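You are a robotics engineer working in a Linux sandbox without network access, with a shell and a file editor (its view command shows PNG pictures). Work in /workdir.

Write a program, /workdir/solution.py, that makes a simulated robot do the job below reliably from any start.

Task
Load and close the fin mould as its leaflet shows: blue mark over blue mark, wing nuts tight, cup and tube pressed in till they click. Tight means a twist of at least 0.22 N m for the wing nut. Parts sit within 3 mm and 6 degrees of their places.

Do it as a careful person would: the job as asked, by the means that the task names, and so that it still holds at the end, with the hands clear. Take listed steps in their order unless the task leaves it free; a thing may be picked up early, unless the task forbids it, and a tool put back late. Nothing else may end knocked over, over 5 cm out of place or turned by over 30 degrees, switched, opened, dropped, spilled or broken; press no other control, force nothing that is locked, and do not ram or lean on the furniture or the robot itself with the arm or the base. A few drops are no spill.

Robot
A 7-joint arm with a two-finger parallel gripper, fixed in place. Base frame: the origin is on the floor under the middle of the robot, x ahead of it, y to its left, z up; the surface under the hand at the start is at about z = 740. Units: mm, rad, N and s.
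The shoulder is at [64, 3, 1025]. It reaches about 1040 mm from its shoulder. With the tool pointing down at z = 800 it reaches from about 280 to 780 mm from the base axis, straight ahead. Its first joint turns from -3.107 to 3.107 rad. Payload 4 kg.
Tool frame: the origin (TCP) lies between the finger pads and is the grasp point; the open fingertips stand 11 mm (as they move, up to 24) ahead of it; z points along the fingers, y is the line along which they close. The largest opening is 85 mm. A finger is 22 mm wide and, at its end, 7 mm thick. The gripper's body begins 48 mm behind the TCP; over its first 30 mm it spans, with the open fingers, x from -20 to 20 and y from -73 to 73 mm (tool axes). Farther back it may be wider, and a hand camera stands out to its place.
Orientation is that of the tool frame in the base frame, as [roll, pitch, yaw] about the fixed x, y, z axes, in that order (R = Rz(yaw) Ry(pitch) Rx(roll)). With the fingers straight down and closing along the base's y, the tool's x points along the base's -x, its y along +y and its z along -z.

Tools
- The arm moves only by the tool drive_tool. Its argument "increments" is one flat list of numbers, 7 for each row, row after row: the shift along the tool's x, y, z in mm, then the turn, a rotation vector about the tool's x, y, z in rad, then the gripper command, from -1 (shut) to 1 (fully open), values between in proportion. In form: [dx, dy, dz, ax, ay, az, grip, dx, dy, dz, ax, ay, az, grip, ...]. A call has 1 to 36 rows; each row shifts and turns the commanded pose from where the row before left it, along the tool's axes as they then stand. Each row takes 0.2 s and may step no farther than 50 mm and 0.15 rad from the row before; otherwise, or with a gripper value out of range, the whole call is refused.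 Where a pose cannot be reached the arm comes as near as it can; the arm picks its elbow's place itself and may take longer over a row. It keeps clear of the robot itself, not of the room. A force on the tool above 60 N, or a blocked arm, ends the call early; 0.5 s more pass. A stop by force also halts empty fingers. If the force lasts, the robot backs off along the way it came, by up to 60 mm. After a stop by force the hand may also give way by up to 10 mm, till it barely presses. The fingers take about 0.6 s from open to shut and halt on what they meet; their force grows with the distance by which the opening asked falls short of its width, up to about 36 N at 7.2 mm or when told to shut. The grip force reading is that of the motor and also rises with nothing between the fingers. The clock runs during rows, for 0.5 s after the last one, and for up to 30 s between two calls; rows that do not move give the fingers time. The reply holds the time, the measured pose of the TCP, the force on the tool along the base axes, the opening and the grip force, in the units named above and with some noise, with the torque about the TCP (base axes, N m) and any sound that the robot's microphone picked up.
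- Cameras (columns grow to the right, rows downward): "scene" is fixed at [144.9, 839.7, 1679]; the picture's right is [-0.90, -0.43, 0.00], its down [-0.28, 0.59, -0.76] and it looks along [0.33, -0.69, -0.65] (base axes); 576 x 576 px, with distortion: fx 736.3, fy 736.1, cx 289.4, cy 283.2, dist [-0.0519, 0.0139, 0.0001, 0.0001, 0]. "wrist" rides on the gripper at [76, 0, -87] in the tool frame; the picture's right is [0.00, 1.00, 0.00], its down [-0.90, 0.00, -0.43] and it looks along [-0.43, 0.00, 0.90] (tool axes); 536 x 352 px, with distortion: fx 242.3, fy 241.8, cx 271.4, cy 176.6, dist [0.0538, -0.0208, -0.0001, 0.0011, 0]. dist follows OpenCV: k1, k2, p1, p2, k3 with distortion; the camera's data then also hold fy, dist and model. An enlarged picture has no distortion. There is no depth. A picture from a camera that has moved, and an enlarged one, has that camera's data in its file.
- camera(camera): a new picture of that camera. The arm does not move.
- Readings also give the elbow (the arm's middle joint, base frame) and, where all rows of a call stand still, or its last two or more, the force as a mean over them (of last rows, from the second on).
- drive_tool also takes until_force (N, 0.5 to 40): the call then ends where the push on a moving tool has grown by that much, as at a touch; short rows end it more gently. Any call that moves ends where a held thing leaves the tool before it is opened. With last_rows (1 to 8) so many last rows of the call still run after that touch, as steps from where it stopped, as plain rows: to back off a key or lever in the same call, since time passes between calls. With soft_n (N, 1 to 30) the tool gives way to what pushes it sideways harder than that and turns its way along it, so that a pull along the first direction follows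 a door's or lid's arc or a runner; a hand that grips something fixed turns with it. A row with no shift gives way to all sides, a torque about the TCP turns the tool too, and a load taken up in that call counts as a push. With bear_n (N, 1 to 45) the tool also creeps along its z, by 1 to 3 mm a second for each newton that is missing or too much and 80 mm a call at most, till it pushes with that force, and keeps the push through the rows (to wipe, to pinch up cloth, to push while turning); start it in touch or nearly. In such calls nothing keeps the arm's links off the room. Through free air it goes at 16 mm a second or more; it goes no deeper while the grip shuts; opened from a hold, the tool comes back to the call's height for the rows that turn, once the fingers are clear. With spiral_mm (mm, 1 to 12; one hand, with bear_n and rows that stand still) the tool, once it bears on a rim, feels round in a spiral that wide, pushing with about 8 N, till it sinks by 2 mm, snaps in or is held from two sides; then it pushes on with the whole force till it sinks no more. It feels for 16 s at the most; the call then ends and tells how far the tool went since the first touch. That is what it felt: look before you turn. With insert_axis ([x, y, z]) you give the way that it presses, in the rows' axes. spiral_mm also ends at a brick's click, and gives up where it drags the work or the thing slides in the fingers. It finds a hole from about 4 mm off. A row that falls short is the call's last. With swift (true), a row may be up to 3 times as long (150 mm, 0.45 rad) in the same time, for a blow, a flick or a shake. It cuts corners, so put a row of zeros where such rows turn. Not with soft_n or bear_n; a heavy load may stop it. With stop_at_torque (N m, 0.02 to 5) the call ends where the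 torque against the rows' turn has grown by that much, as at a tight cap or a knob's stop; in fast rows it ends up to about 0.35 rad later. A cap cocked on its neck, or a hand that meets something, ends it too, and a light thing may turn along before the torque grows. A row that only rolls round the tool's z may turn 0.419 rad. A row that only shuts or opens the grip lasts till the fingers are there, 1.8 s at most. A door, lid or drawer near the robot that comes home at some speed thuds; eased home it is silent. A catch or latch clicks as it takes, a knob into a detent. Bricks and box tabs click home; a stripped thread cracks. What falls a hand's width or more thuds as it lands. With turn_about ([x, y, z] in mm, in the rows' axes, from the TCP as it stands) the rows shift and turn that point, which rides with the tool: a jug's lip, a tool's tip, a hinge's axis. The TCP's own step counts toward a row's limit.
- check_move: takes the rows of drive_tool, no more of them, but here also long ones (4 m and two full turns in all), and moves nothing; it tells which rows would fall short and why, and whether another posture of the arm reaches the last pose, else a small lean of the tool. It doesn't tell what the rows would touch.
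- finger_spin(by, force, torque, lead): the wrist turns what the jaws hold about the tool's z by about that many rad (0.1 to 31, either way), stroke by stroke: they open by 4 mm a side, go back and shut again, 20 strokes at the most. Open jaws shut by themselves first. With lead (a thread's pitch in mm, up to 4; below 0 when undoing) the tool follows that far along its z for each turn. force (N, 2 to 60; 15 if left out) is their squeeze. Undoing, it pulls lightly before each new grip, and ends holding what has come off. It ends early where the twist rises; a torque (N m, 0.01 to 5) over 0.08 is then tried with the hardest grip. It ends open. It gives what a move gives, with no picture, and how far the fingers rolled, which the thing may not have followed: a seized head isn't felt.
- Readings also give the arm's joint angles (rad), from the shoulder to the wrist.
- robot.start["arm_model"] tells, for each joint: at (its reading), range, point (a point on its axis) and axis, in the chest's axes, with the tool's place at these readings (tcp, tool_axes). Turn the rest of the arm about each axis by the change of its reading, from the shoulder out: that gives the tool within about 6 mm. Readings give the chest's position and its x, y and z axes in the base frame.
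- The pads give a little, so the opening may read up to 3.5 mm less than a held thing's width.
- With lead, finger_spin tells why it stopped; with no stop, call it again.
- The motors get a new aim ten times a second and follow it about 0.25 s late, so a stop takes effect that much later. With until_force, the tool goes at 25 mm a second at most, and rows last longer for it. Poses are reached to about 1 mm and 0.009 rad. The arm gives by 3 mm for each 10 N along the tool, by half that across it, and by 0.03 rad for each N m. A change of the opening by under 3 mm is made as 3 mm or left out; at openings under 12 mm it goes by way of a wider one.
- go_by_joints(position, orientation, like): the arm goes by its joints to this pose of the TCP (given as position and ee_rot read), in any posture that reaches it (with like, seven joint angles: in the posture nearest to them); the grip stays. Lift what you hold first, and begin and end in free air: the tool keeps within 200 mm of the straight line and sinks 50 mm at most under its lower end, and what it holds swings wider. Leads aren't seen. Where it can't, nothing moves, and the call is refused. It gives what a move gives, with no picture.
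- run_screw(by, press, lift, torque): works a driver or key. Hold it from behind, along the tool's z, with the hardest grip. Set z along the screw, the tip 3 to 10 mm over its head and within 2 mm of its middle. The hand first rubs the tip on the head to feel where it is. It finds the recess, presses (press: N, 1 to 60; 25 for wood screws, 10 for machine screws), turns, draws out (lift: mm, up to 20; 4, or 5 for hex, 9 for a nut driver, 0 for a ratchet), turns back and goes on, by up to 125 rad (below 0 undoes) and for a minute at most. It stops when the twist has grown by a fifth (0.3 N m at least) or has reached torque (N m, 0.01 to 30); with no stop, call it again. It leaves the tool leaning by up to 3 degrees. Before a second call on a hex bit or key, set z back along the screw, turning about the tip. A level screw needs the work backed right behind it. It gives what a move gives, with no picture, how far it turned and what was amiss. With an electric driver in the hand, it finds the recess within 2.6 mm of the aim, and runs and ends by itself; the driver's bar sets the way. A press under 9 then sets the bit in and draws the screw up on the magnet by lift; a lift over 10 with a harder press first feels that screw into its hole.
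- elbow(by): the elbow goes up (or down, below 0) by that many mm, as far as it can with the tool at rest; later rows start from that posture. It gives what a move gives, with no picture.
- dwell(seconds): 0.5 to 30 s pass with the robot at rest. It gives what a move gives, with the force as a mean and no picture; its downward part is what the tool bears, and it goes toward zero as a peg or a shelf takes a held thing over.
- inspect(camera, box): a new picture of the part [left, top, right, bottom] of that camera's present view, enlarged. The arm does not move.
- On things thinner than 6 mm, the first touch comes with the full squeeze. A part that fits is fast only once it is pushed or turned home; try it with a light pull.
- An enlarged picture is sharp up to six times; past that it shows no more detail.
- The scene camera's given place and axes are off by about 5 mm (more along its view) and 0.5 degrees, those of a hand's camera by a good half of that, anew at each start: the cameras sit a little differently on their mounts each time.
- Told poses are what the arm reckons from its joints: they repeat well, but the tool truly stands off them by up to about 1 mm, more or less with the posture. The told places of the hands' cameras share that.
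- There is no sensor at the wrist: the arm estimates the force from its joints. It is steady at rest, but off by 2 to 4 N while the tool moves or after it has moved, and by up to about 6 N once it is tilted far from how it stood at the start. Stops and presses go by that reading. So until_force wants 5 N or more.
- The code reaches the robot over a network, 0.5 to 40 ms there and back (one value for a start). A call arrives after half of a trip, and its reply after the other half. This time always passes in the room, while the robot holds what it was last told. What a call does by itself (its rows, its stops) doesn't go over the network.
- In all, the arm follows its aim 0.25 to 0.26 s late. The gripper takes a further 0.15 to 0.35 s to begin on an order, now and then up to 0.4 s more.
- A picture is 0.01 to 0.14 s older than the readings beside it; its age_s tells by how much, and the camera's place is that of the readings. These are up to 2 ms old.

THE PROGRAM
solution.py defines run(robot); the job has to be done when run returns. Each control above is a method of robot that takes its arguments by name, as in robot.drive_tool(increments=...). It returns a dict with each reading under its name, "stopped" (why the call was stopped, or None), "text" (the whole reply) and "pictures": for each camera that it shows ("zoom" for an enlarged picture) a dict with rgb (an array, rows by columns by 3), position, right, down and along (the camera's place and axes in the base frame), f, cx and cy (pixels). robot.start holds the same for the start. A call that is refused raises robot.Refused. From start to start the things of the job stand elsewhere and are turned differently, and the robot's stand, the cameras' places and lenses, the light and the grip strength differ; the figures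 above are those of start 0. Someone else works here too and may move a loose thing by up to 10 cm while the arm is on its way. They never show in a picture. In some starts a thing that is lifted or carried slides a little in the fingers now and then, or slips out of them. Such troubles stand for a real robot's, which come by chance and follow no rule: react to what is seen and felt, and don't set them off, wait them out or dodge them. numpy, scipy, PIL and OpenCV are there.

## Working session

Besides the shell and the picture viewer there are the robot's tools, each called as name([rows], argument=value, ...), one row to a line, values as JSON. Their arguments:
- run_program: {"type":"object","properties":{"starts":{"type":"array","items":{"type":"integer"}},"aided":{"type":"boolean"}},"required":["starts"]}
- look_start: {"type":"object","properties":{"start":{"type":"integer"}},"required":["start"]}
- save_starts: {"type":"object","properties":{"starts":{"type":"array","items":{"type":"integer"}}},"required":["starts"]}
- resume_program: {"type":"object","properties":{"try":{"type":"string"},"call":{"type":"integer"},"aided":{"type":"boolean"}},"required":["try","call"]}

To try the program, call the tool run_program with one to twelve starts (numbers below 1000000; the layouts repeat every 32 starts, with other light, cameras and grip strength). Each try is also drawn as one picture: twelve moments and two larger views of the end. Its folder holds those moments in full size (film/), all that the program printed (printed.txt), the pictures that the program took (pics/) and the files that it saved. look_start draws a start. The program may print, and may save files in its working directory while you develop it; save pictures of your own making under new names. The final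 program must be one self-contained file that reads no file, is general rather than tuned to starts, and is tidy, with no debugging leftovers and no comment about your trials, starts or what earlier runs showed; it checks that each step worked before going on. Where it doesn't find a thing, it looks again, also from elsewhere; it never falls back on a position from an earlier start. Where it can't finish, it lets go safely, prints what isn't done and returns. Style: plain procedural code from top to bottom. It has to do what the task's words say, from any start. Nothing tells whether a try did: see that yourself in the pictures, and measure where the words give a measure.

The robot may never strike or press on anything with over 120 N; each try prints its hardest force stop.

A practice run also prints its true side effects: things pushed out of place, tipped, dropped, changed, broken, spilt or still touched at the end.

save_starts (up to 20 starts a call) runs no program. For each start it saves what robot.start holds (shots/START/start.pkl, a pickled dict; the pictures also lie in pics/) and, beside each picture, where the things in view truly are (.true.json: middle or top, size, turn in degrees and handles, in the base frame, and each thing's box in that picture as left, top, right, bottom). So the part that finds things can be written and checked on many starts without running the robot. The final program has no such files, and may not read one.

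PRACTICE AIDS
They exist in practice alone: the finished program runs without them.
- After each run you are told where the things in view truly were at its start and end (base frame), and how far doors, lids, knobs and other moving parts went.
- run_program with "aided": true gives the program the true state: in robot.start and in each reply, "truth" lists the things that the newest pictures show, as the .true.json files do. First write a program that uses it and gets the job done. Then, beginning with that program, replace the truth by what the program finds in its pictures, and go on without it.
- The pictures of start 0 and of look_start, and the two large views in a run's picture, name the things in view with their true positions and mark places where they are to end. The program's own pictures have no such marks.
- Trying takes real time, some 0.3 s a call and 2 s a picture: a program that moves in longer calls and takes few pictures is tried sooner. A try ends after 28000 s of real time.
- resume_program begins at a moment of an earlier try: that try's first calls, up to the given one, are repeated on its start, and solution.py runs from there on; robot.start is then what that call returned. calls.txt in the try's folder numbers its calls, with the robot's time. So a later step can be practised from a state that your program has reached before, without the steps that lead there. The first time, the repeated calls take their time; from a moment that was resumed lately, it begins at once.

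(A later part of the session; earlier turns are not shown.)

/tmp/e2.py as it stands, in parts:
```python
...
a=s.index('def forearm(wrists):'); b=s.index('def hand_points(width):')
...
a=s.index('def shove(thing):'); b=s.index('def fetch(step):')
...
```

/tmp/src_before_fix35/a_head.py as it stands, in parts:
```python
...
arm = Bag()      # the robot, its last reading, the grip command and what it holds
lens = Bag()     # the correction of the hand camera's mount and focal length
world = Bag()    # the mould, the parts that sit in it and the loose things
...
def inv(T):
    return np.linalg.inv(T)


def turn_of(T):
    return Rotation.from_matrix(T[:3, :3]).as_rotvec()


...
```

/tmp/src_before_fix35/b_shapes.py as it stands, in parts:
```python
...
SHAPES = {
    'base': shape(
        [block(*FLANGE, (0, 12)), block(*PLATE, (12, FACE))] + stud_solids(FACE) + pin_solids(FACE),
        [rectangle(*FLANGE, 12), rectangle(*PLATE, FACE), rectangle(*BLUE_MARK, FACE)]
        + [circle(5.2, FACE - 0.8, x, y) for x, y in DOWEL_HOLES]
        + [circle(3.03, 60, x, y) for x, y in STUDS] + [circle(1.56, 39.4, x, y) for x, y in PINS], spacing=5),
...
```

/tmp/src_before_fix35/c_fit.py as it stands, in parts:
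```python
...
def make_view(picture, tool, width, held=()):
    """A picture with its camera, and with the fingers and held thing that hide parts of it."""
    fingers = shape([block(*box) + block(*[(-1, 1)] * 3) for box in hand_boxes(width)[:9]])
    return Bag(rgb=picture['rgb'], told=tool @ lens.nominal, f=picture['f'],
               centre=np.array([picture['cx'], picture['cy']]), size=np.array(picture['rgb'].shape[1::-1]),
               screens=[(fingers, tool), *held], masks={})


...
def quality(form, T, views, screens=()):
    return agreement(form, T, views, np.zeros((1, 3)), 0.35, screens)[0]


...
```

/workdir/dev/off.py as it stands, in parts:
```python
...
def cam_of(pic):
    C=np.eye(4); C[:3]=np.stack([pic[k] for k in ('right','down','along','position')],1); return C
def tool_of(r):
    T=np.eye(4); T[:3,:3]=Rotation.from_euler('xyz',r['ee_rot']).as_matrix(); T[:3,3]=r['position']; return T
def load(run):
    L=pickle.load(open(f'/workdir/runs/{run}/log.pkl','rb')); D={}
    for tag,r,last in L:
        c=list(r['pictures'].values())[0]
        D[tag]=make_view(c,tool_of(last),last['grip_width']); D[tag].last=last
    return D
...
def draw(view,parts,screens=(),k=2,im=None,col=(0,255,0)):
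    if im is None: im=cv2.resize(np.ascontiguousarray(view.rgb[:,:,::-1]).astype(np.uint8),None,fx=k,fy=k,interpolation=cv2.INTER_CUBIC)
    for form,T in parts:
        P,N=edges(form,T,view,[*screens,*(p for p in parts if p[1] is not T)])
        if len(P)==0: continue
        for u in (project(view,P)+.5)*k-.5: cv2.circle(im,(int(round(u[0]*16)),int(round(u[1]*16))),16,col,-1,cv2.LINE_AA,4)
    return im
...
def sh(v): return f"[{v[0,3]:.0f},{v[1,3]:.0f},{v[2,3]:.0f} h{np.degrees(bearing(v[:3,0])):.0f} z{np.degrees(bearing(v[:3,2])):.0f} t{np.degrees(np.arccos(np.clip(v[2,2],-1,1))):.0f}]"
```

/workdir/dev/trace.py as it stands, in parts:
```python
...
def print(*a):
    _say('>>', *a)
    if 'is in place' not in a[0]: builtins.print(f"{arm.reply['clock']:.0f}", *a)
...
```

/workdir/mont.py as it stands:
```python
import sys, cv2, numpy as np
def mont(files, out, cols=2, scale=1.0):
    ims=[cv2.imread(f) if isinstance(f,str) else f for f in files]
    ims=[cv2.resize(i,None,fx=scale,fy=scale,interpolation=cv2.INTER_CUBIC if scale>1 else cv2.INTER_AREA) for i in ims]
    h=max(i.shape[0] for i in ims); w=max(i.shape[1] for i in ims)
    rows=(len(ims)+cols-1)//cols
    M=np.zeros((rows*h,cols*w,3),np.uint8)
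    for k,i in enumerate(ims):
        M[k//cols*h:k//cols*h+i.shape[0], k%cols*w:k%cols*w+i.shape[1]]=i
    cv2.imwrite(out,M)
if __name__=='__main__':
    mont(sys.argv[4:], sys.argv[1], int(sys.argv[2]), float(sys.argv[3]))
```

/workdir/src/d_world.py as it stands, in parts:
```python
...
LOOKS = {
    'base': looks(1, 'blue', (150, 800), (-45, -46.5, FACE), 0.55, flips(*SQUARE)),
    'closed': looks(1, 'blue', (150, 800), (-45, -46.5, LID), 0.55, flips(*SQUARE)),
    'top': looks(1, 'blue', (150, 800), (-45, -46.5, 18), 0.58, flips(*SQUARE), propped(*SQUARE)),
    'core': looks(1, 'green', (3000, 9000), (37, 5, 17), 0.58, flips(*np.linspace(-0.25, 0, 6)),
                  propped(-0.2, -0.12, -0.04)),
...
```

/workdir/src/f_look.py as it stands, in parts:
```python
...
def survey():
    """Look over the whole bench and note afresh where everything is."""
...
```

View /workdir/v/firsts.png

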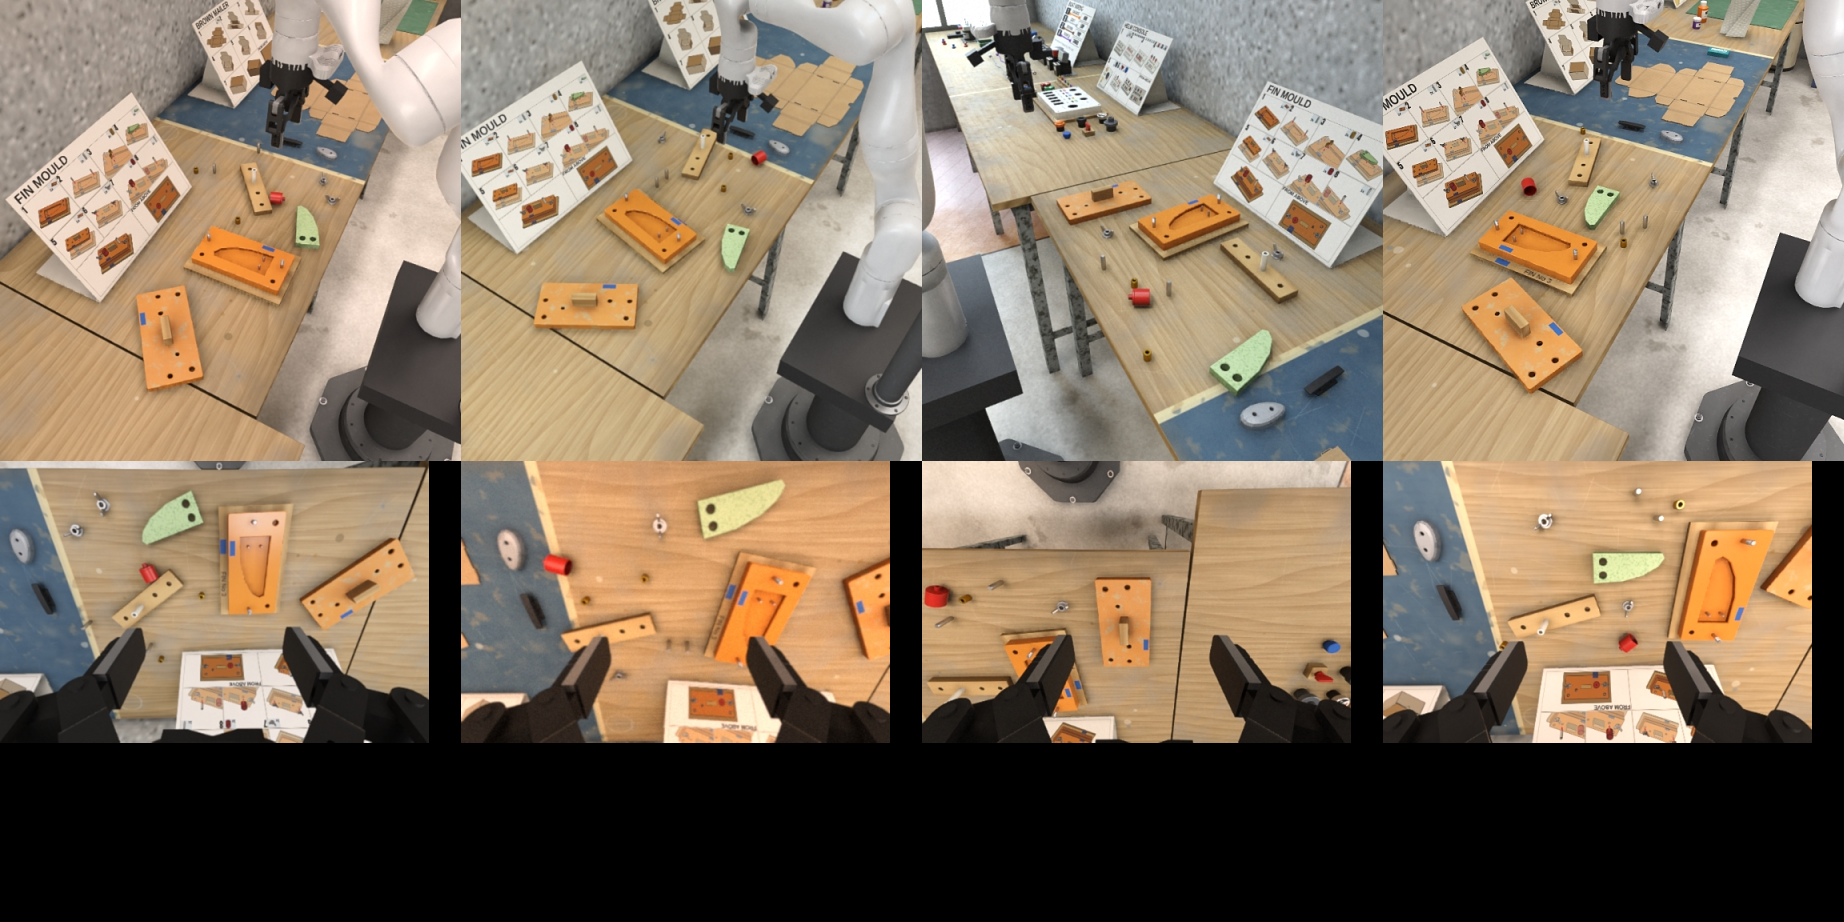

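View /workdir/v/s90.png

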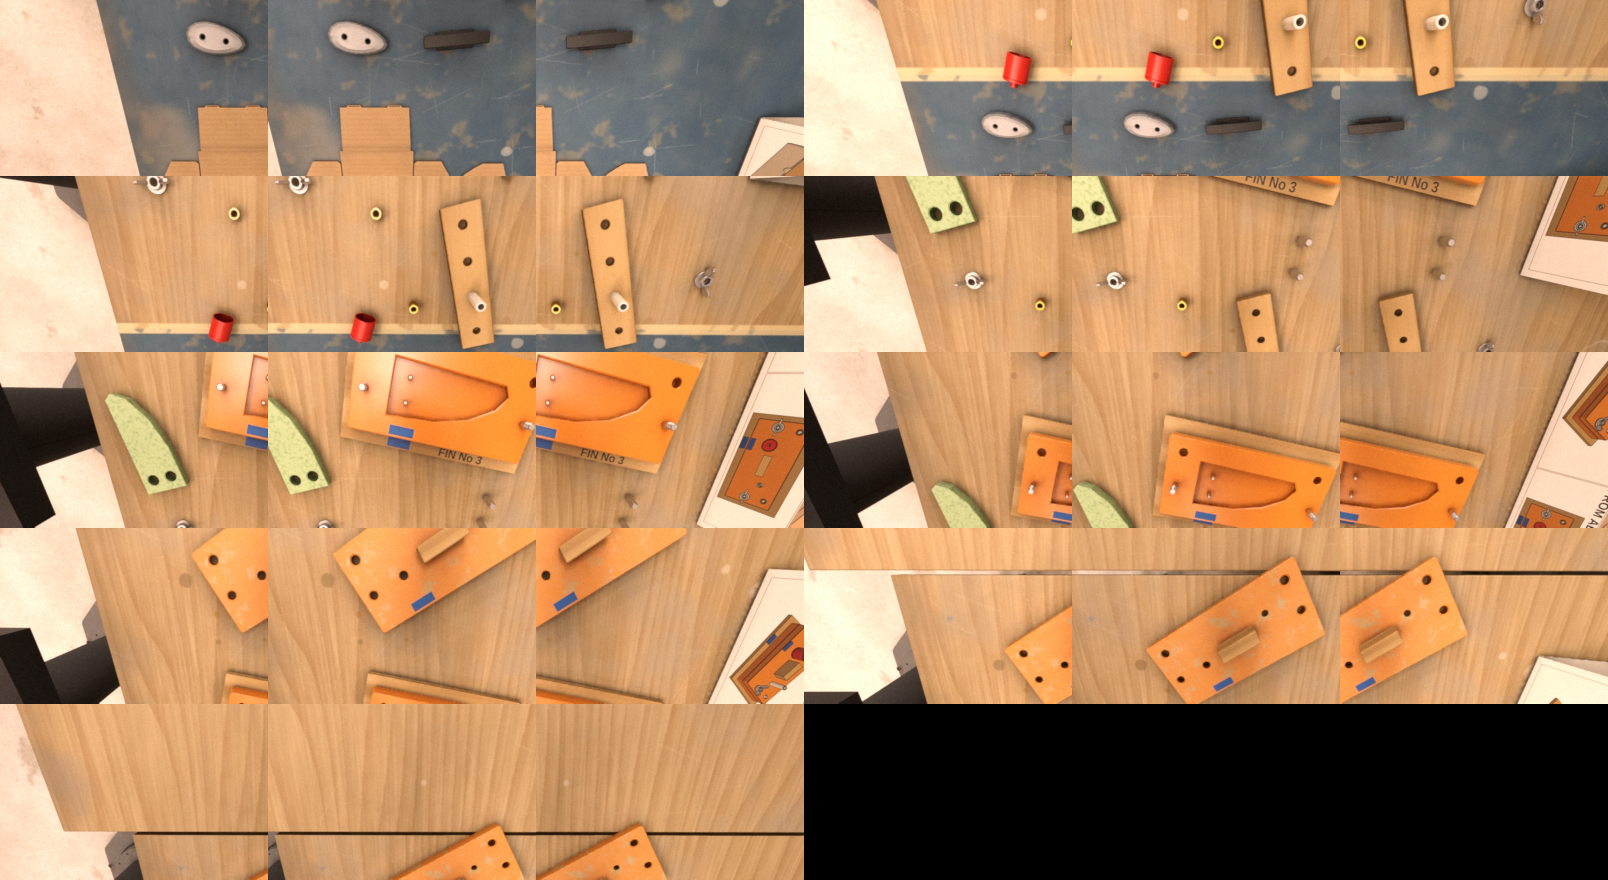

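View /workdir/v/s95.png

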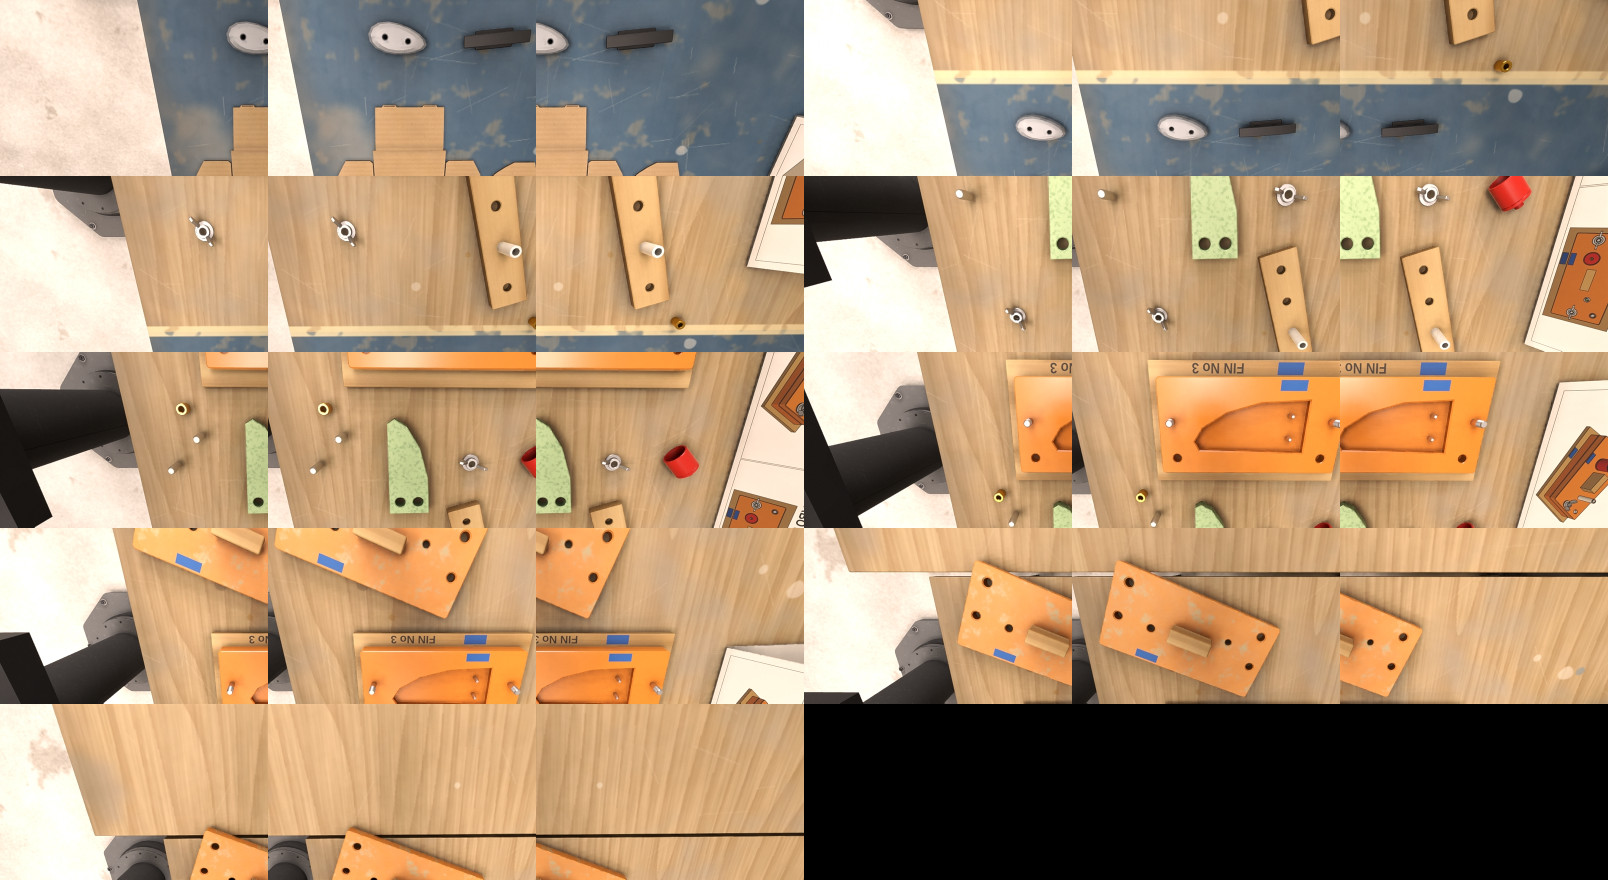

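View /workdir/v/s87.png

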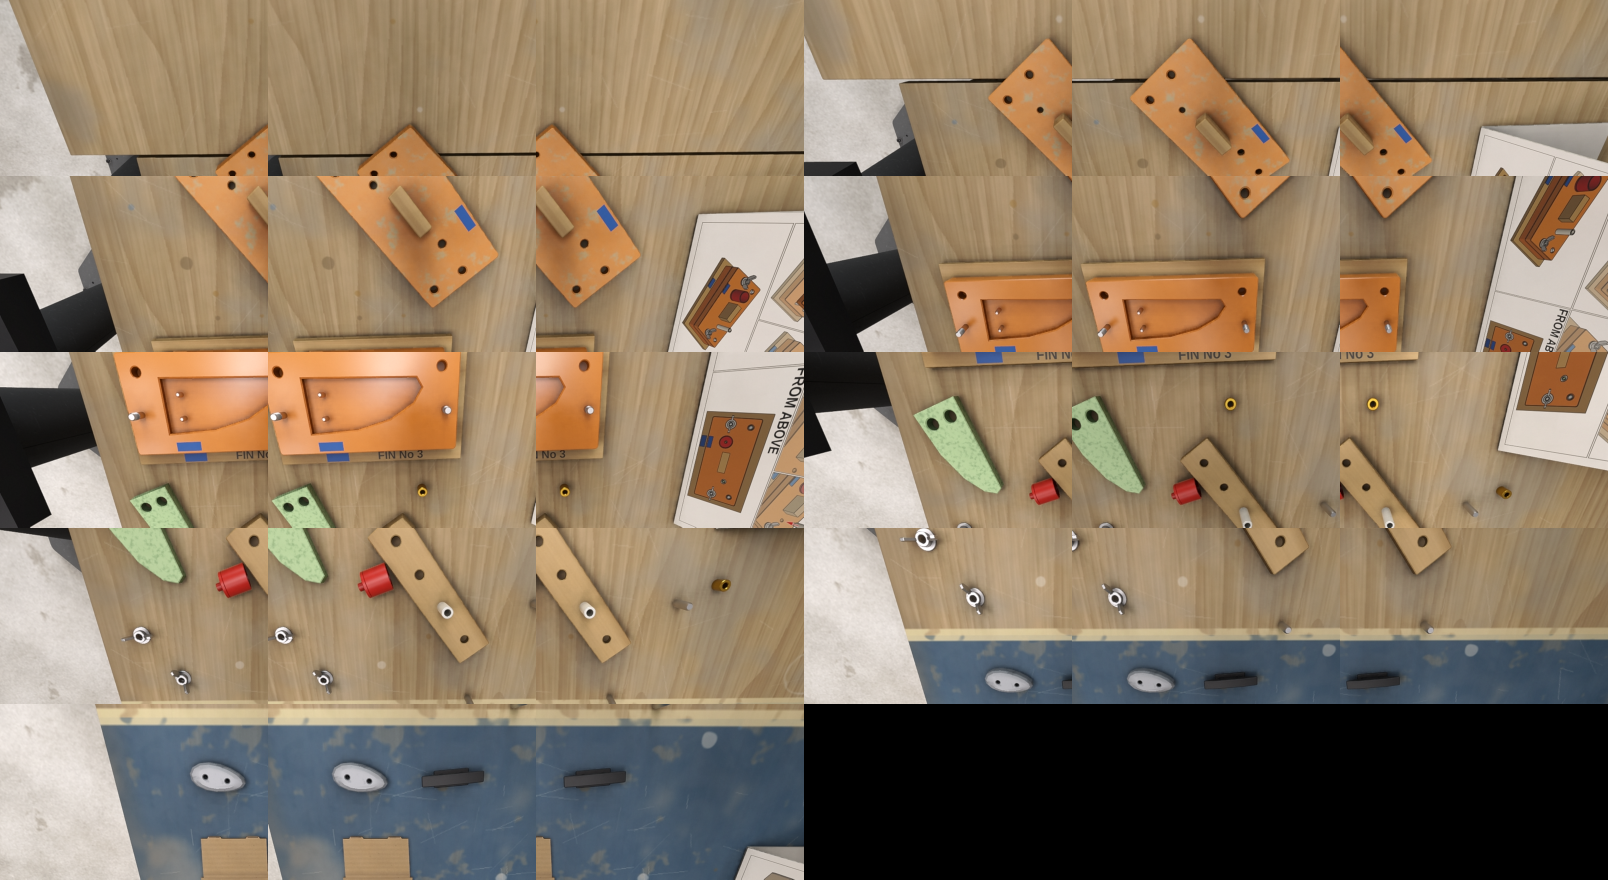

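save_starts(starts=[100,101,102,103,104,105,106,107,108,109,110,111,112,113,114,115,116,117,118,119])

```text
shots/100: start.pkl, pics/000_scene.true.json, pics/000_wrist.true.json
shots/101: start.pkl, pics/000_scene.true.json, pics/000_wrist.true.json
shots/102: start.pkl, pics/000_scene.true.json, pics/000_wrist.true.json
shots/103: start.pkl, pics/000_scene.true.json, pics/000_wrist.true.json
shots/104: start.pkl, pics/000_scene.true.json, pics/000_wrist.true.json
shots/105: start.pkl, pics/000_scene.true.json, pics/000_wrist.true.json
shots/106: start.pkl, pics/000_scene.true.json, pics/000_wrist.true.json
shots/107: start.pkl, pics/000_scene.true.json, pics/000_wrist.true.json
shots/108: start.pkl, pics/000_scene.true.json, pics/000_wrist.true.json
shots/109: start.pkl, pics/000_scene.true.json, pics/000_wrist.true.json
shots/110: start.pkl, pics/000_scene.true.json, pics/000_wrist.true.json
shots/111: start.pkl, pics/000_scene.true.json, pics/000_wrist.true.json
shots/112: start.pkl, pics/000_scene.true.json, pics/000_wrist.true.json
shots/113: start.pkl, pics/000_scene.true.json, pics/000_wrist.true.json
shots/114: start.pkl, pics/000_scene.true.json, pics/000_wrist.true.json
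shots/115: start.pkl, pics/000_scene.true.json, pics/000_wrist.true.json
shots/116: start.pkl, pics/000_scene.true.json, pics/000_wrist.true.json
shots/117: start.pkl, pics/000_scene.true.json, pics/000_wrist.true.json
shots/118: start.pkl, pics/000_scene.true.json, pics/000_wrist.true.json
shots/119: start.pkl, pics/000_scene.true.json, pics/000_wrist.true.json
```

```bash
cd /workdir && cat > dev/t62.py <<'E'
import glob, cv2, numpy as np, json, os, re
np.set_printoptions(suppress=True, precision=3, linewidth=200)
seen={}
for d in sorted(glob.glob('runs/*_start*')):
    s=int(d.split('start')[1])
    if len(glob.glob(d+'/pics/*_zoom.png'))>40 and int(d[5:8])>=20: seen[s]=d
def ab(rgb):
    l=np.log(cv2.GaussianBlur(rgb.astype(np.float32),(0,0),0.8)+8); return l[...,0]-l[...,1], l[...,1]-l[...,2], l.mean(-1)
rows=[]
for s,d in sorted(seen.items()):
    fs=sorted(glob.glob(d+'/pics/*_zoom.png'))[:27]
    ims=[cv2.imread(f)[::3,::3,::-1] for f in fs]
    P=np.vstack([i.reshape(-1,3) for i in ims]).astype(np.float32)
    l=np.log(P+8); a,b=l[:,0]-l[:,1],l[:,1]-l[:,2]
    H,xe,ye=np.histogram2d(a,b,bins=[np.arange(-0.6,1.0,0.01),np.arange(-0.6,1.0,0.01)])
    H=cv2.GaussianBlur(H,(0,0),2)
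    i,j=np.unravel_index(H.argmax(),H.shape); wa,wb=xe[i]+.005,ye[j]+.005
    wood=(abs(a-wa)<0.08)&(abs(b-wb)<0.1)
    w=(P.max(1)<250)&(P.min(1)>150)&(a+b<wa+wb-0.25)
    g=(a<wa-0.18)&(b>wb-0.2)&(P[:,1]>120)&(b>0.1)
    bl=(a<-0.15)&(b<-0.1)&(P[:,2]>60)
    o=(a>wa+0.18)&(b>wb+0.15)&(P[:,0]<250)&(P[:,0]>120)
    m=lambda k:np.array([np.median(a[k]),np.median(b[k])])
    print(s,d[5:8],'wood',m(wood),np.median(P[wood],0),'white',m(w),'green',m(g),'mat',m(bl),'orange',m(o))
E
python3 dev/t62.py 2>/dev/null
```

```text
0 026 wood [0.153 0.322] [158. 134.  95.] white [0.03  0.081] green [-0.125  0.325] mat [-0.198 -0.115] orange [0.412 0.591]
1 031 wood [0.087 0.228] [185. 169. 134.] white [-0.019  0.035] green [-0.142  0.226] mat [-0.251 -0.16 ] orange [0.36  0.664]
2 032 wood [0.11  0.276] [160. 143. 106.] white [-0.013  0.041] green [-0.153  0.281] mat [-0.238 -0.137] orange [0.355 0.554]
3 025 wood [0.105 0.191] [135. 121.  99.] white [0.    0.005] green [-0.149  0.214] mat [-0.236 -0.214] orange [0.348 0.454]
4 025 wood [0.16  0.283] [159. 134. 100.] white [0.03  0.047] green [-0.102  0.282] mat [-0.185 -0.134] orange [0.393 0.549]
5 025 wood [0.129 0.259] [172. 150. 115.] white [0.004 0.031] green [-0.114  0.244] mat [-0.215 -0.145] orange [0.433 0.8  ]
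6 025 wood [0.089 0.212] [169. 154. 124.] white [-0.029  0.   ] green [-0.161  0.215] mat [-0.261 -0.194] orange [0.348 0.5  ]
7 025 wood [0.149 0.275] [182. 156. 117.] white [0.025 0.045] green [-0.102  0.268] mat [-0.192 -0.131] orange [0.395 0.55 ]
8 025 wood [0.111 0.241] [176. 157. 122.] white [-0.004  0.034] green [-0.141  0.253] mat [-0.225 -0.158] orange [0.331 0.531]
9 026 wood [0.102 0.23 ] [164. 148. 116.] white [-0.005  0.022] green [-0.139  0.242] mat [-0.233 -0.175] orange [0.397 0.557]
10 025 wood [0.165 0.285] [163. 138. 102.] white [0.041 0.05 ] green [-0.096  0.286] mat [-0.184 -0.129] orange [0.414 0.565]
11 025 wood [0.119 0.23 ] [178. 158. 125.] white [0.013 0.032] green [-0.128  0.268] mat [-0.215 -0.159] orange [0.386 0.527]
12 026 wood [0.133 0.232] [185. 161. 126.] white [0.02 0.02] green [-0.125  0.247] mat [-0.203 -0.175] orange [0.387 0.526]
13 025 wood [0.153 0.261] [165. 142. 108.] white [0.029 0.041] green [-0.106  0.261] mat [-0.193 -0.151] orange [0.433 0.612]
14 031 wood [0.131 0.255] [178. 155. 119.] white [0.014 0.042] green [-0.122  0.256] mat [-0.211 -0.146] orange [0.393 0.563]
15 025 wood [0.144 0.274] [159. 137. 102.] white [0.019 0.033] green [-0.117  0.27 ] mat [-0.204 -0.145] orange [0.444 0.652]
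16 026 wood [0.144 0.271] [178. 153. 115.] white [0.021 0.038] green [-0.112  0.271] mat [-0.201 -0.139] orange [0.447 0.708]
17 031 wood [0.151 0.281] [165. 141. 105.] white [0.04  0.072] green [-0.106  0.3  ] mat [-0.196 -0.134] orange [0.456 0.686]
18 031 wood [0.157 0.275] [168. 143. 107.] white [0.046 0.07 ] green [-0.083  0.283] mat [-0.194 -0.134] orange [0.449 0.707]
19 026 wood [0.164 0.278] [178. 151. 112.] white [0.049 0.052] green [-0.095  0.285] mat [-0.176 -0.136] orange [0.401 0.557]
20 036 wood [0.141 0.257] [161. 139. 106.] white [0.024 0.042] green [-0.112  0.263] mat [-0.201 -0.151] orange [0.414 0.561]
21 037 wood [0.121 0.238] [146. 128.  99.] white [-0.008 -0.014] green [-0.153  0.232] mat [-0.234 -0.194] orange [0.412 0.542]
22 036 wood [0.144 0.262] [160. 138. 105.] white [0.031 0.041] green [-0.112  0.276] mat [-0.202 -0.145] orange [0.432 0.646]
23 036 wood [0.147 0.28 ] [167. 144. 107.] white [0.035 0.065] green [-0.111  0.293] mat [-0.192 -0.131] orange [0.403 0.549]
24 036 wood [0.154 0.265] [199. 169. 128.] white [0.033 0.054] green [-0.086  0.257] mat [-0.181 -0.132] orange [0.442 0.7  ]
25 037 wood [0.163 0.243] [187. 158. 123.] white [0.05  0.052] green [-0.075  0.253] mat [-0.184 -0.158] orange [0.429 0.693]
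26 037 wood [0.143 0.246] [186. 160. 124.] white [0.03 0.05] green [-0.108  0.256] mat [-0.198 -0.153] orange [0.43  0.614]
27 036 wood [0.129 0.288] [166. 146. 106.] white [-0.005  0.03 ] green [-0.141  0.281] mat [-0.223 -0.134] orange [0.433 0.681]
28 037 wood [0.142 0.214] [166. 143. 114.] white [ 0.01  -0.018] green [-0.134  0.227] mat [-0.206 -0.208] orange [0.42  0.507]
29 036 wood [0.149 0.288] [145. 124.  91.] white [0.032 0.057] green [-0.11   0.295] mat [-0.196 -0.127] orange [0.411 0.591]
30 037 wood [0.122 0.246] [172. 151. 117.] white [0.005 0.025] green [-0.145  0.264] mat [-0.219 -0.159] orange [0.363 0.517]
31 037 wood [0.122 0.222] [181. 160. 127.] white [0.009 0.025] green [-0.132  0.247] mat [-0.223 -0.174] orange [0.399 0.598]
32 032 wood [0.174 0.277] [172. 143. 107.] white [0.049 0.048] green [-0.077  0.272] mat [-0.176 -0.132] orange [0.431 0.578]
33 032 wood [0.136 0.239] [158. 138. 107.] white [0.023 0.041] green [-0.104  0.245] mat [-0.205 -0.16 ] orange [0.421 0.664]
35 031 wood [0.164 0.265] [165. 139. 105.] white [0.038 0.016] green [-0.103  0.262] mat [-0.178 -0.162] orange [0.412 0.52 ]
36 032 wood [0.095 0.205] [150. 136. 109.] white [-0.028 -0.02 ] green [-0.168  0.208] mat [-0.258 -0.208] orange [0.328 0.463]
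37 032 wood [0.082 0.246] [158. 145. 111.] white [-0.038  0.009] green [-0.164  0.228] mat [-0.261 -0.17 ] orange [0.405 0.767]
38 032 wood [0.173 0.292] [167. 140. 103.] white [0.061 0.078] green [-0.083  0.307] mat [-0.18  -0.131] orange [0.438 0.579]
39 031 wood [0.129 0.255] [165. 145. 110.] white [0.    0.009] green [-0.143  0.259] mat [-0.218 -0.162] orange [0.373 0.508]
40 032 wood [0.136 0.244] [185. 161. 124.] white [0.021 0.035] green [-0.109  0.249] mat [-0.205 -0.156] orange [0.361 0.547]
41 032 wood [0.148 0.233] [166. 142. 111.] white [0.033 0.014] green [-0.114  0.248] mat [-0.193 -0.184] orange [0.449 0.585]
42 031 wood [0.132 0.274] [164. 143. 107.] white [0.018 0.059] green [-0.121  0.276] mat [-0.212 -0.13 ] orange [0.386 0.561]
43 032 wood [0.136 0.202] [175. 151. 123.] white [0.029 0.014] green [-0.098  0.221] mat [-0.196 -0.188] orange [0.383 0.487]
44 031 wood [0.076 0.203] [174. 161. 130.] white [-0.026  0.017] green [-0.175  0.24 ] mat [-0.264 -0.188] orange [0.33  0.484]
45 032 wood [0.154 0.288] [132. 113.  83.] white [0.021 0.02 ] green [-0.124  0.282] mat [-0.201 -0.143] orange [0.422 0.577]
46 026 wood [0.114 0.25 ] [160. 142. 109.] white [-0.005  0.023] green [-0.147  0.253] mat [-0.228 -0.159] orange [0.372 0.534]
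47 032 wood [0.132 0.248] [164. 142. 110.] white [0.009 0.019] green [-0.116  0.239] mat [-0.216 -0.158] orange [0.419 0.663]
51 032 wood [0.156 0.322] [176. 149. 107.] white [0.039 0.086] green [-0.087  0.315] mat [-0.205 -0.112] orange [0.376 0.614]
52 038 wood [0.153 0.278] [138. 118.  88.] white [0.049 0.055] green [-0.112  0.288] mat [-0.189 -0.145] orange [0.408 0.532]
55 038 wood [0.14  0.257] [190. 165. 126.] white [0.021 0.041] green [-0.103  0.246] mat [-0.204 -0.146] orange [0.399 0.56 ]
57 038 wood [0.136 0.262] [181. 158. 120.] white [0.024 0.038] green [-0.113  0.269] mat [-0.208 -0.149] orange [0.417 0.605]
59 038 wood [0.126 0.253] [169. 148. 114.] white [0.004 0.026] green [-0.125  0.257] mat [-0.218 -0.149] orange [0.421 0.657]
60 038 wood [0.157 0.261] [156. 132. 100.] white [0.042 0.056] green [-0.105  0.276] mat [-0.187 -0.158] orange [0.427 0.546]
63 038 wood [0.131 0.249] [180. 157. 120.] white [0.017 0.042] green [-0.122  0.268] mat [-0.211 -0.15 ] orange [0.405 0.613]
66 033 wood [0.14  0.237] [203. 176. 138.] white [0.026 0.027] green [-0.128  0.267] mat [-0.201 -0.165] orange [0.405 0.524]
67 034 wood [0.156 0.254] [155. 132. 101.] white [0.024 0.013] green [-0.116  0.253] mat [-0.194 -0.171] orange [0.405 0.506]
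68 035 wood [0.115 0.256] [177. 157. 119.] white [-0.016  0.   ] green [-0.149  0.25 ] mat [-0.232 -0.158] orange [0.343 0.523]
69 034 wood [0.141 0.263] [183. 158. 120.] white [0.032 0.049] green [-0.094  0.267] mat [-0.194 -0.137] orange [0.437 0.784]
70 035 wood [0.107 0.18 ] [174. 156. 129.] white [-0.005 -0.026] green [-0.16   0.205] mat [-0.238 -0.227] orange [0.37  0.463]
72 033 wood [0.154 0.254] [169. 144. 110.] white [0.013 0.009] green [-0.109  0.257] mat [-0.192 -0.161] orange [0.376 0.552]
74 034 wood [0.138 0.232] [172. 150. 117.] white [0.029 0.038] green [-0.119  0.244] mat [-0.201 -0.172] orange [0.392 0.5  ]
75 035 wood [0.144 0.288] [166. 143. 106.] white [0.029 0.066] green [-0.099  0.292] mat [-0.193 -0.123] orange [0.389 0.563]
77 034 wood [0.145 0.267] [168. 144. 109.] white [0.024 0.045] green [-0.108  0.265] mat [-0.203 -0.14 ] orange [0.42  0.617]
79 035 wood [0.134 0.254] [159. 139. 106.] white [0.012 0.023] green [-0.128  0.258] mat [-0.214 -0.169] orange [0.438 0.626]
80 034 wood [0.165 0.29 ] [176. 148. 109.] white [0.044 0.072] green [-0.105  0.312] mat [-0.187 -0.119] orange [0.463 0.725]
82 034 wood [0.089 0.216] [156. 142. 113.] white [-0.034 -0.01 ] green [-0.16   0.216] mat [-0.256 -0.186] orange [0.375 0.677]
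84 039 wood [0.195 0.299] [183. 150. 109.] white [0.073 0.07 ] green [-0.064  0.301] mat [-0.167 -0.12 ] orange [0.468 0.603]
85 039 wood [0.156 0.277] [179. 152. 113.] white [0.032 0.049] green [-0.093  0.271] mat [-0.193 -0.13 ] orange [0.427 0.629]
86 039 wood [0.158 0.244] [166. 141. 109.] white [0.036 0.02 ] green [-0.1    0.261] mat [-0.184 -0.165] orange [0.44  0.613]
87 039 wood [0.151 0.256] [162. 138. 105.] white [0.034 0.036] green [-0.114  0.266] mat [-0.191 -0.163] orange [0.403 0.522]
88 039 wood [0.135 0.263] [173. 150. 114.] white [0.026 0.053] green [-0.102  0.26 ] mat [-0.208 -0.136] orange [0.437 0.674]
89 039 wood [0.016 0.008] [200. 196. 194.] white [nan nan] green [-0.17   0.317] mat [-0.202 -0.158] orange [0.359 0.517]
90 039 wood [0.288 0.37 ] [215. 159. 108.] white [0.155 0.154] green [0.042 0.364] mat [-0.255 -0.354] orange [0.589 0.733]
91 039 wood [0.205 0.312] [171. 139. 100.] white [0.093 0.104] green [-0.049  0.329] mat [-0.167 -0.119] orange [0.509 0.701]
92 039 wood [0.123 0.241] [203. 179. 140.] white [0.017 0.054] green [-0.134  0.276] mat [-0.221 -0.157] orange [0.425 0.616]
93 039 wood [0.094 0.236] [177. 160. 125.] white [-0.015  0.03 ] green [-0.152  0.245] mat [-0.245 -0.162] orange [0.361 0.538]
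94 039 wood [0.148 0.275] [196. 168. 126.] white [0.036 0.059] green [-0.087  0.267] mat [-0.189 -0.121] orange [0.386 0.558]
95 039 wood [0.215 0.304] [211. 169. 123.] white [0.097 0.09 ] green [-0.046  0.318] mat [-0.161 -0.117] orange [0.517 0.655]
```

```bash
cd /workdir && cat > dev/fin.py <<'E'
exec(open('/workdir/dev/off.py').read())
import json
_s=pickle.load(open('/workdir/shots/100/start.pkl','rb'))
lens.nominal=inv(tool_of(_s))@cam_of(_s['pictures']['wrist'])
def pic_of(f):
    p=json.load(open(f[:-4]+'.json')); p={k:np.array(v) if isinstance(v,list) else v for k,v in p.items()}; p['rgb']=np.ascontiguousarray(cv2.imread(f)[:,:,::-1]); return p
def files(run): return sorted(glob.glob(f'/workdir/runs/{run}/pics/*_zoom.png'),key=lambda f:int(f.split('/')[-1].split('_')[0]))
def views_of(run,a,b,width=85):
    out=[]
    for f in files(run)[a:b]:
        p=pic_of(f); C=cam_of(p); C[:3,:3]=Rotation.from_matrix(C[:3,:3]).as_matrix()
        v=make_view(p,C@inv(lens.nominal),width); v.file=f; out.append(v)
    return out
def reset():
    lens.mount,lens.scale=np.eye(4),1.0; lens.gains=np.ones(3,np.float32)
    world.mould, world.mishap, world.scans, world.misses, world.first_views = None, None, 0, dict.fromkeys(LOOKS, 0), []
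    world.done, world.loose, world.leaflet, world.obstacles, world.mirages, world.shoves = [], [], [], [], [], []
def first_survey(run, stop=False):
    reset(); vs=views_of(run,0,27); cal=views_of(run,27,35); it=iter(cal)
    g=globals(); g['scan']=lambda: vs; g['travel']=lambda *a: None; g['look']=lambda *a,**k: next(it)
    arm.shoulder=np.array([64,3,1025.])
    survey(); return vs
def things(): return ' '.join(f"{t.kind}{sh(t.T)}" for t in world.loose)
E
cat > dev/t63.py <<'E'
exec(open('/workdir/dev/fin.py').read())
vs=first_survey('039_start87')
print(sh(world.mould), lens.mount[:3,3], turn_of(lens.mount), lens.scale); print(things())
F=files('039_start87'); print(len(F),[f.split('/')[-1][:3] for f in F[:140]])
cal=views_of('039_start87',27,35)
print([round(quality(SHAPES['base'],world.mould,[v]),2) for v in cal])
mont([draw(v,[(SHAPES['base'],world.mould)],k=1) for v in cal]+[cv2.imread(f) for f in F[35:39]],'v/a.png',4,0.9)
E
python3 dev/t63.py; head -120 runs/039_start87/calls.txt | tail -75 | tr '\n' ';'
```

```text
[502,64,740 h2 z5 t0] [ 5.563 -2.385 -5.777] [-0.011 -0.014 -0.002] 1.0243059227165623
top[558,306,740 h131 z5 t0] core[390,-71,740 h-69 z-33 t0] cup[495,-176,756 h-112 z18 t95] tube[599,-199,750 h-48 z26 t0] block[586,-184,740 h-52 z33 t0] nut[429,-306,740 h-63 z9 t0] nut[380,-239,740 h2 z88 t0] bush[575,-53,740 h-23 z-171 t0] bush[769,-175,740 h-7 z-135 t0] dowel[649,-340,740 h10 z12 t0]
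499 ['009', '010', '011', '014', '015', '016', '018', '019', '020', '022', '023', '024', '026', '027', '028', '031', '032', '033', '035', '036', '037', '039', '040', '041', '043', '044', '045', '048', '049', '051', '052', '055', '056', '058', '059', '063', '074', '075', '076', '078', '079', '080', '082', '083', '084', '087', '088', '089', '091', '092', '093', '095', '096', '097', '099', '100', '101', '104', '105', '106', '108', '109', '110', '113', '115', '118', '120', '123', '125', '128', '130', '133', '135', '137', '139', '141', '143', '146', '148', '150', '152', '155', '157', '159', '161', '163', '166', '168', '170', '173', '175', '177', '179', '181', '183', '186', '188', '190', '192', '200', '201', '202', '204', '205', '206', '208', '209', '210', '212', '213', '214', '216', '217', '218', '220', '221', '222', '224', '225', '226', '228', '229', '230', '233', '234', '235', '237', '239', '242', '244', '247', '249', '252', '254', '256', '259', '261', '263', '266', '268']
[np.float64(0.72), np.float64(0.76), np.float64(0.36), np.float64(0.6), np.float64(0.01), np.float64(0.02), np.float64(0.3), np.float64(0.14)]
46 41.9 s drive_tool;47 41.9 s inspect;48 42.0 s inspect;49 45.4 s drive_tool;50 45.4 s inspect;51 45.5 s inspect;52 48.5 s drive_tool;53 48.5 s inspect;54 48.6 s inspect;55 63.1 s elbow;56 65.7 s drive_tool;57 65.7 s inspect;58 68.3 s drive_tool;59 69.2 s drive_tool;60 70.9 s drive_tool;61 80.0 s go_by_joints;62 81.3 s drive_tool;63 89.1 s drive_tool;64 90.3 s drive_tool;65 90.3 s inspect;66 90.3 s inspect;67 90.4 s inspect;68 92.0 s drive_tool;69 92.0 s inspect;70 92.0 s inspect;71 92.1 s inspect;72 93.5 s drive_tool;73 93.5 s inspect;74 93.6 s inspect;75 93.6 s inspect;76 95.0 s drive_tool;77 95.1 s inspect;78 95.1 s inspect;79 95.2 s inspect;80 96.6 s drive_tool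;81 96.6 s inspect;82 96.7 s inspect;83 96.7 s inspect;84 98.1 s drive_tool;85 98.2 s inspect;86 98.2 s inspect;87 98.2 s inspect;88 99.8 s drive_tool;89 99.8 s inspect;90 99.9 s inspect;91 99.9 s inspect;92 101.5 s drive_tool;93 101.5 s inspect;94 101.6 s inspect;95 101.6 s inspect;96 103.2 s drive_tool;97 103.2 s inspect;98 103.3 s inspect;99 103.3 s inspect;100 116.9 s drive_tool;101 117.0 s inspect;102 118.6 s drive_tool;103 118.7 s inspect;104 126.0 s drive_tool;105 126.0 s inspect;106 128.5 s drive_tool;107 128.6 s inspect;108 132.9 s drive_tool;109 132.9 s inspect;110 134.4 s drive_tool;111 134.5 s inspect;112 159.4 s drive_tool;113 159.4 s inspect;114 160.9 s drive_tool;115 161.0 s inspect;116 192.9 s drive_tool;117 192.9 s inspect;118 194.4 s drive_tool;119 194.5 s inspect;120 195.8 s drive_tool;
```

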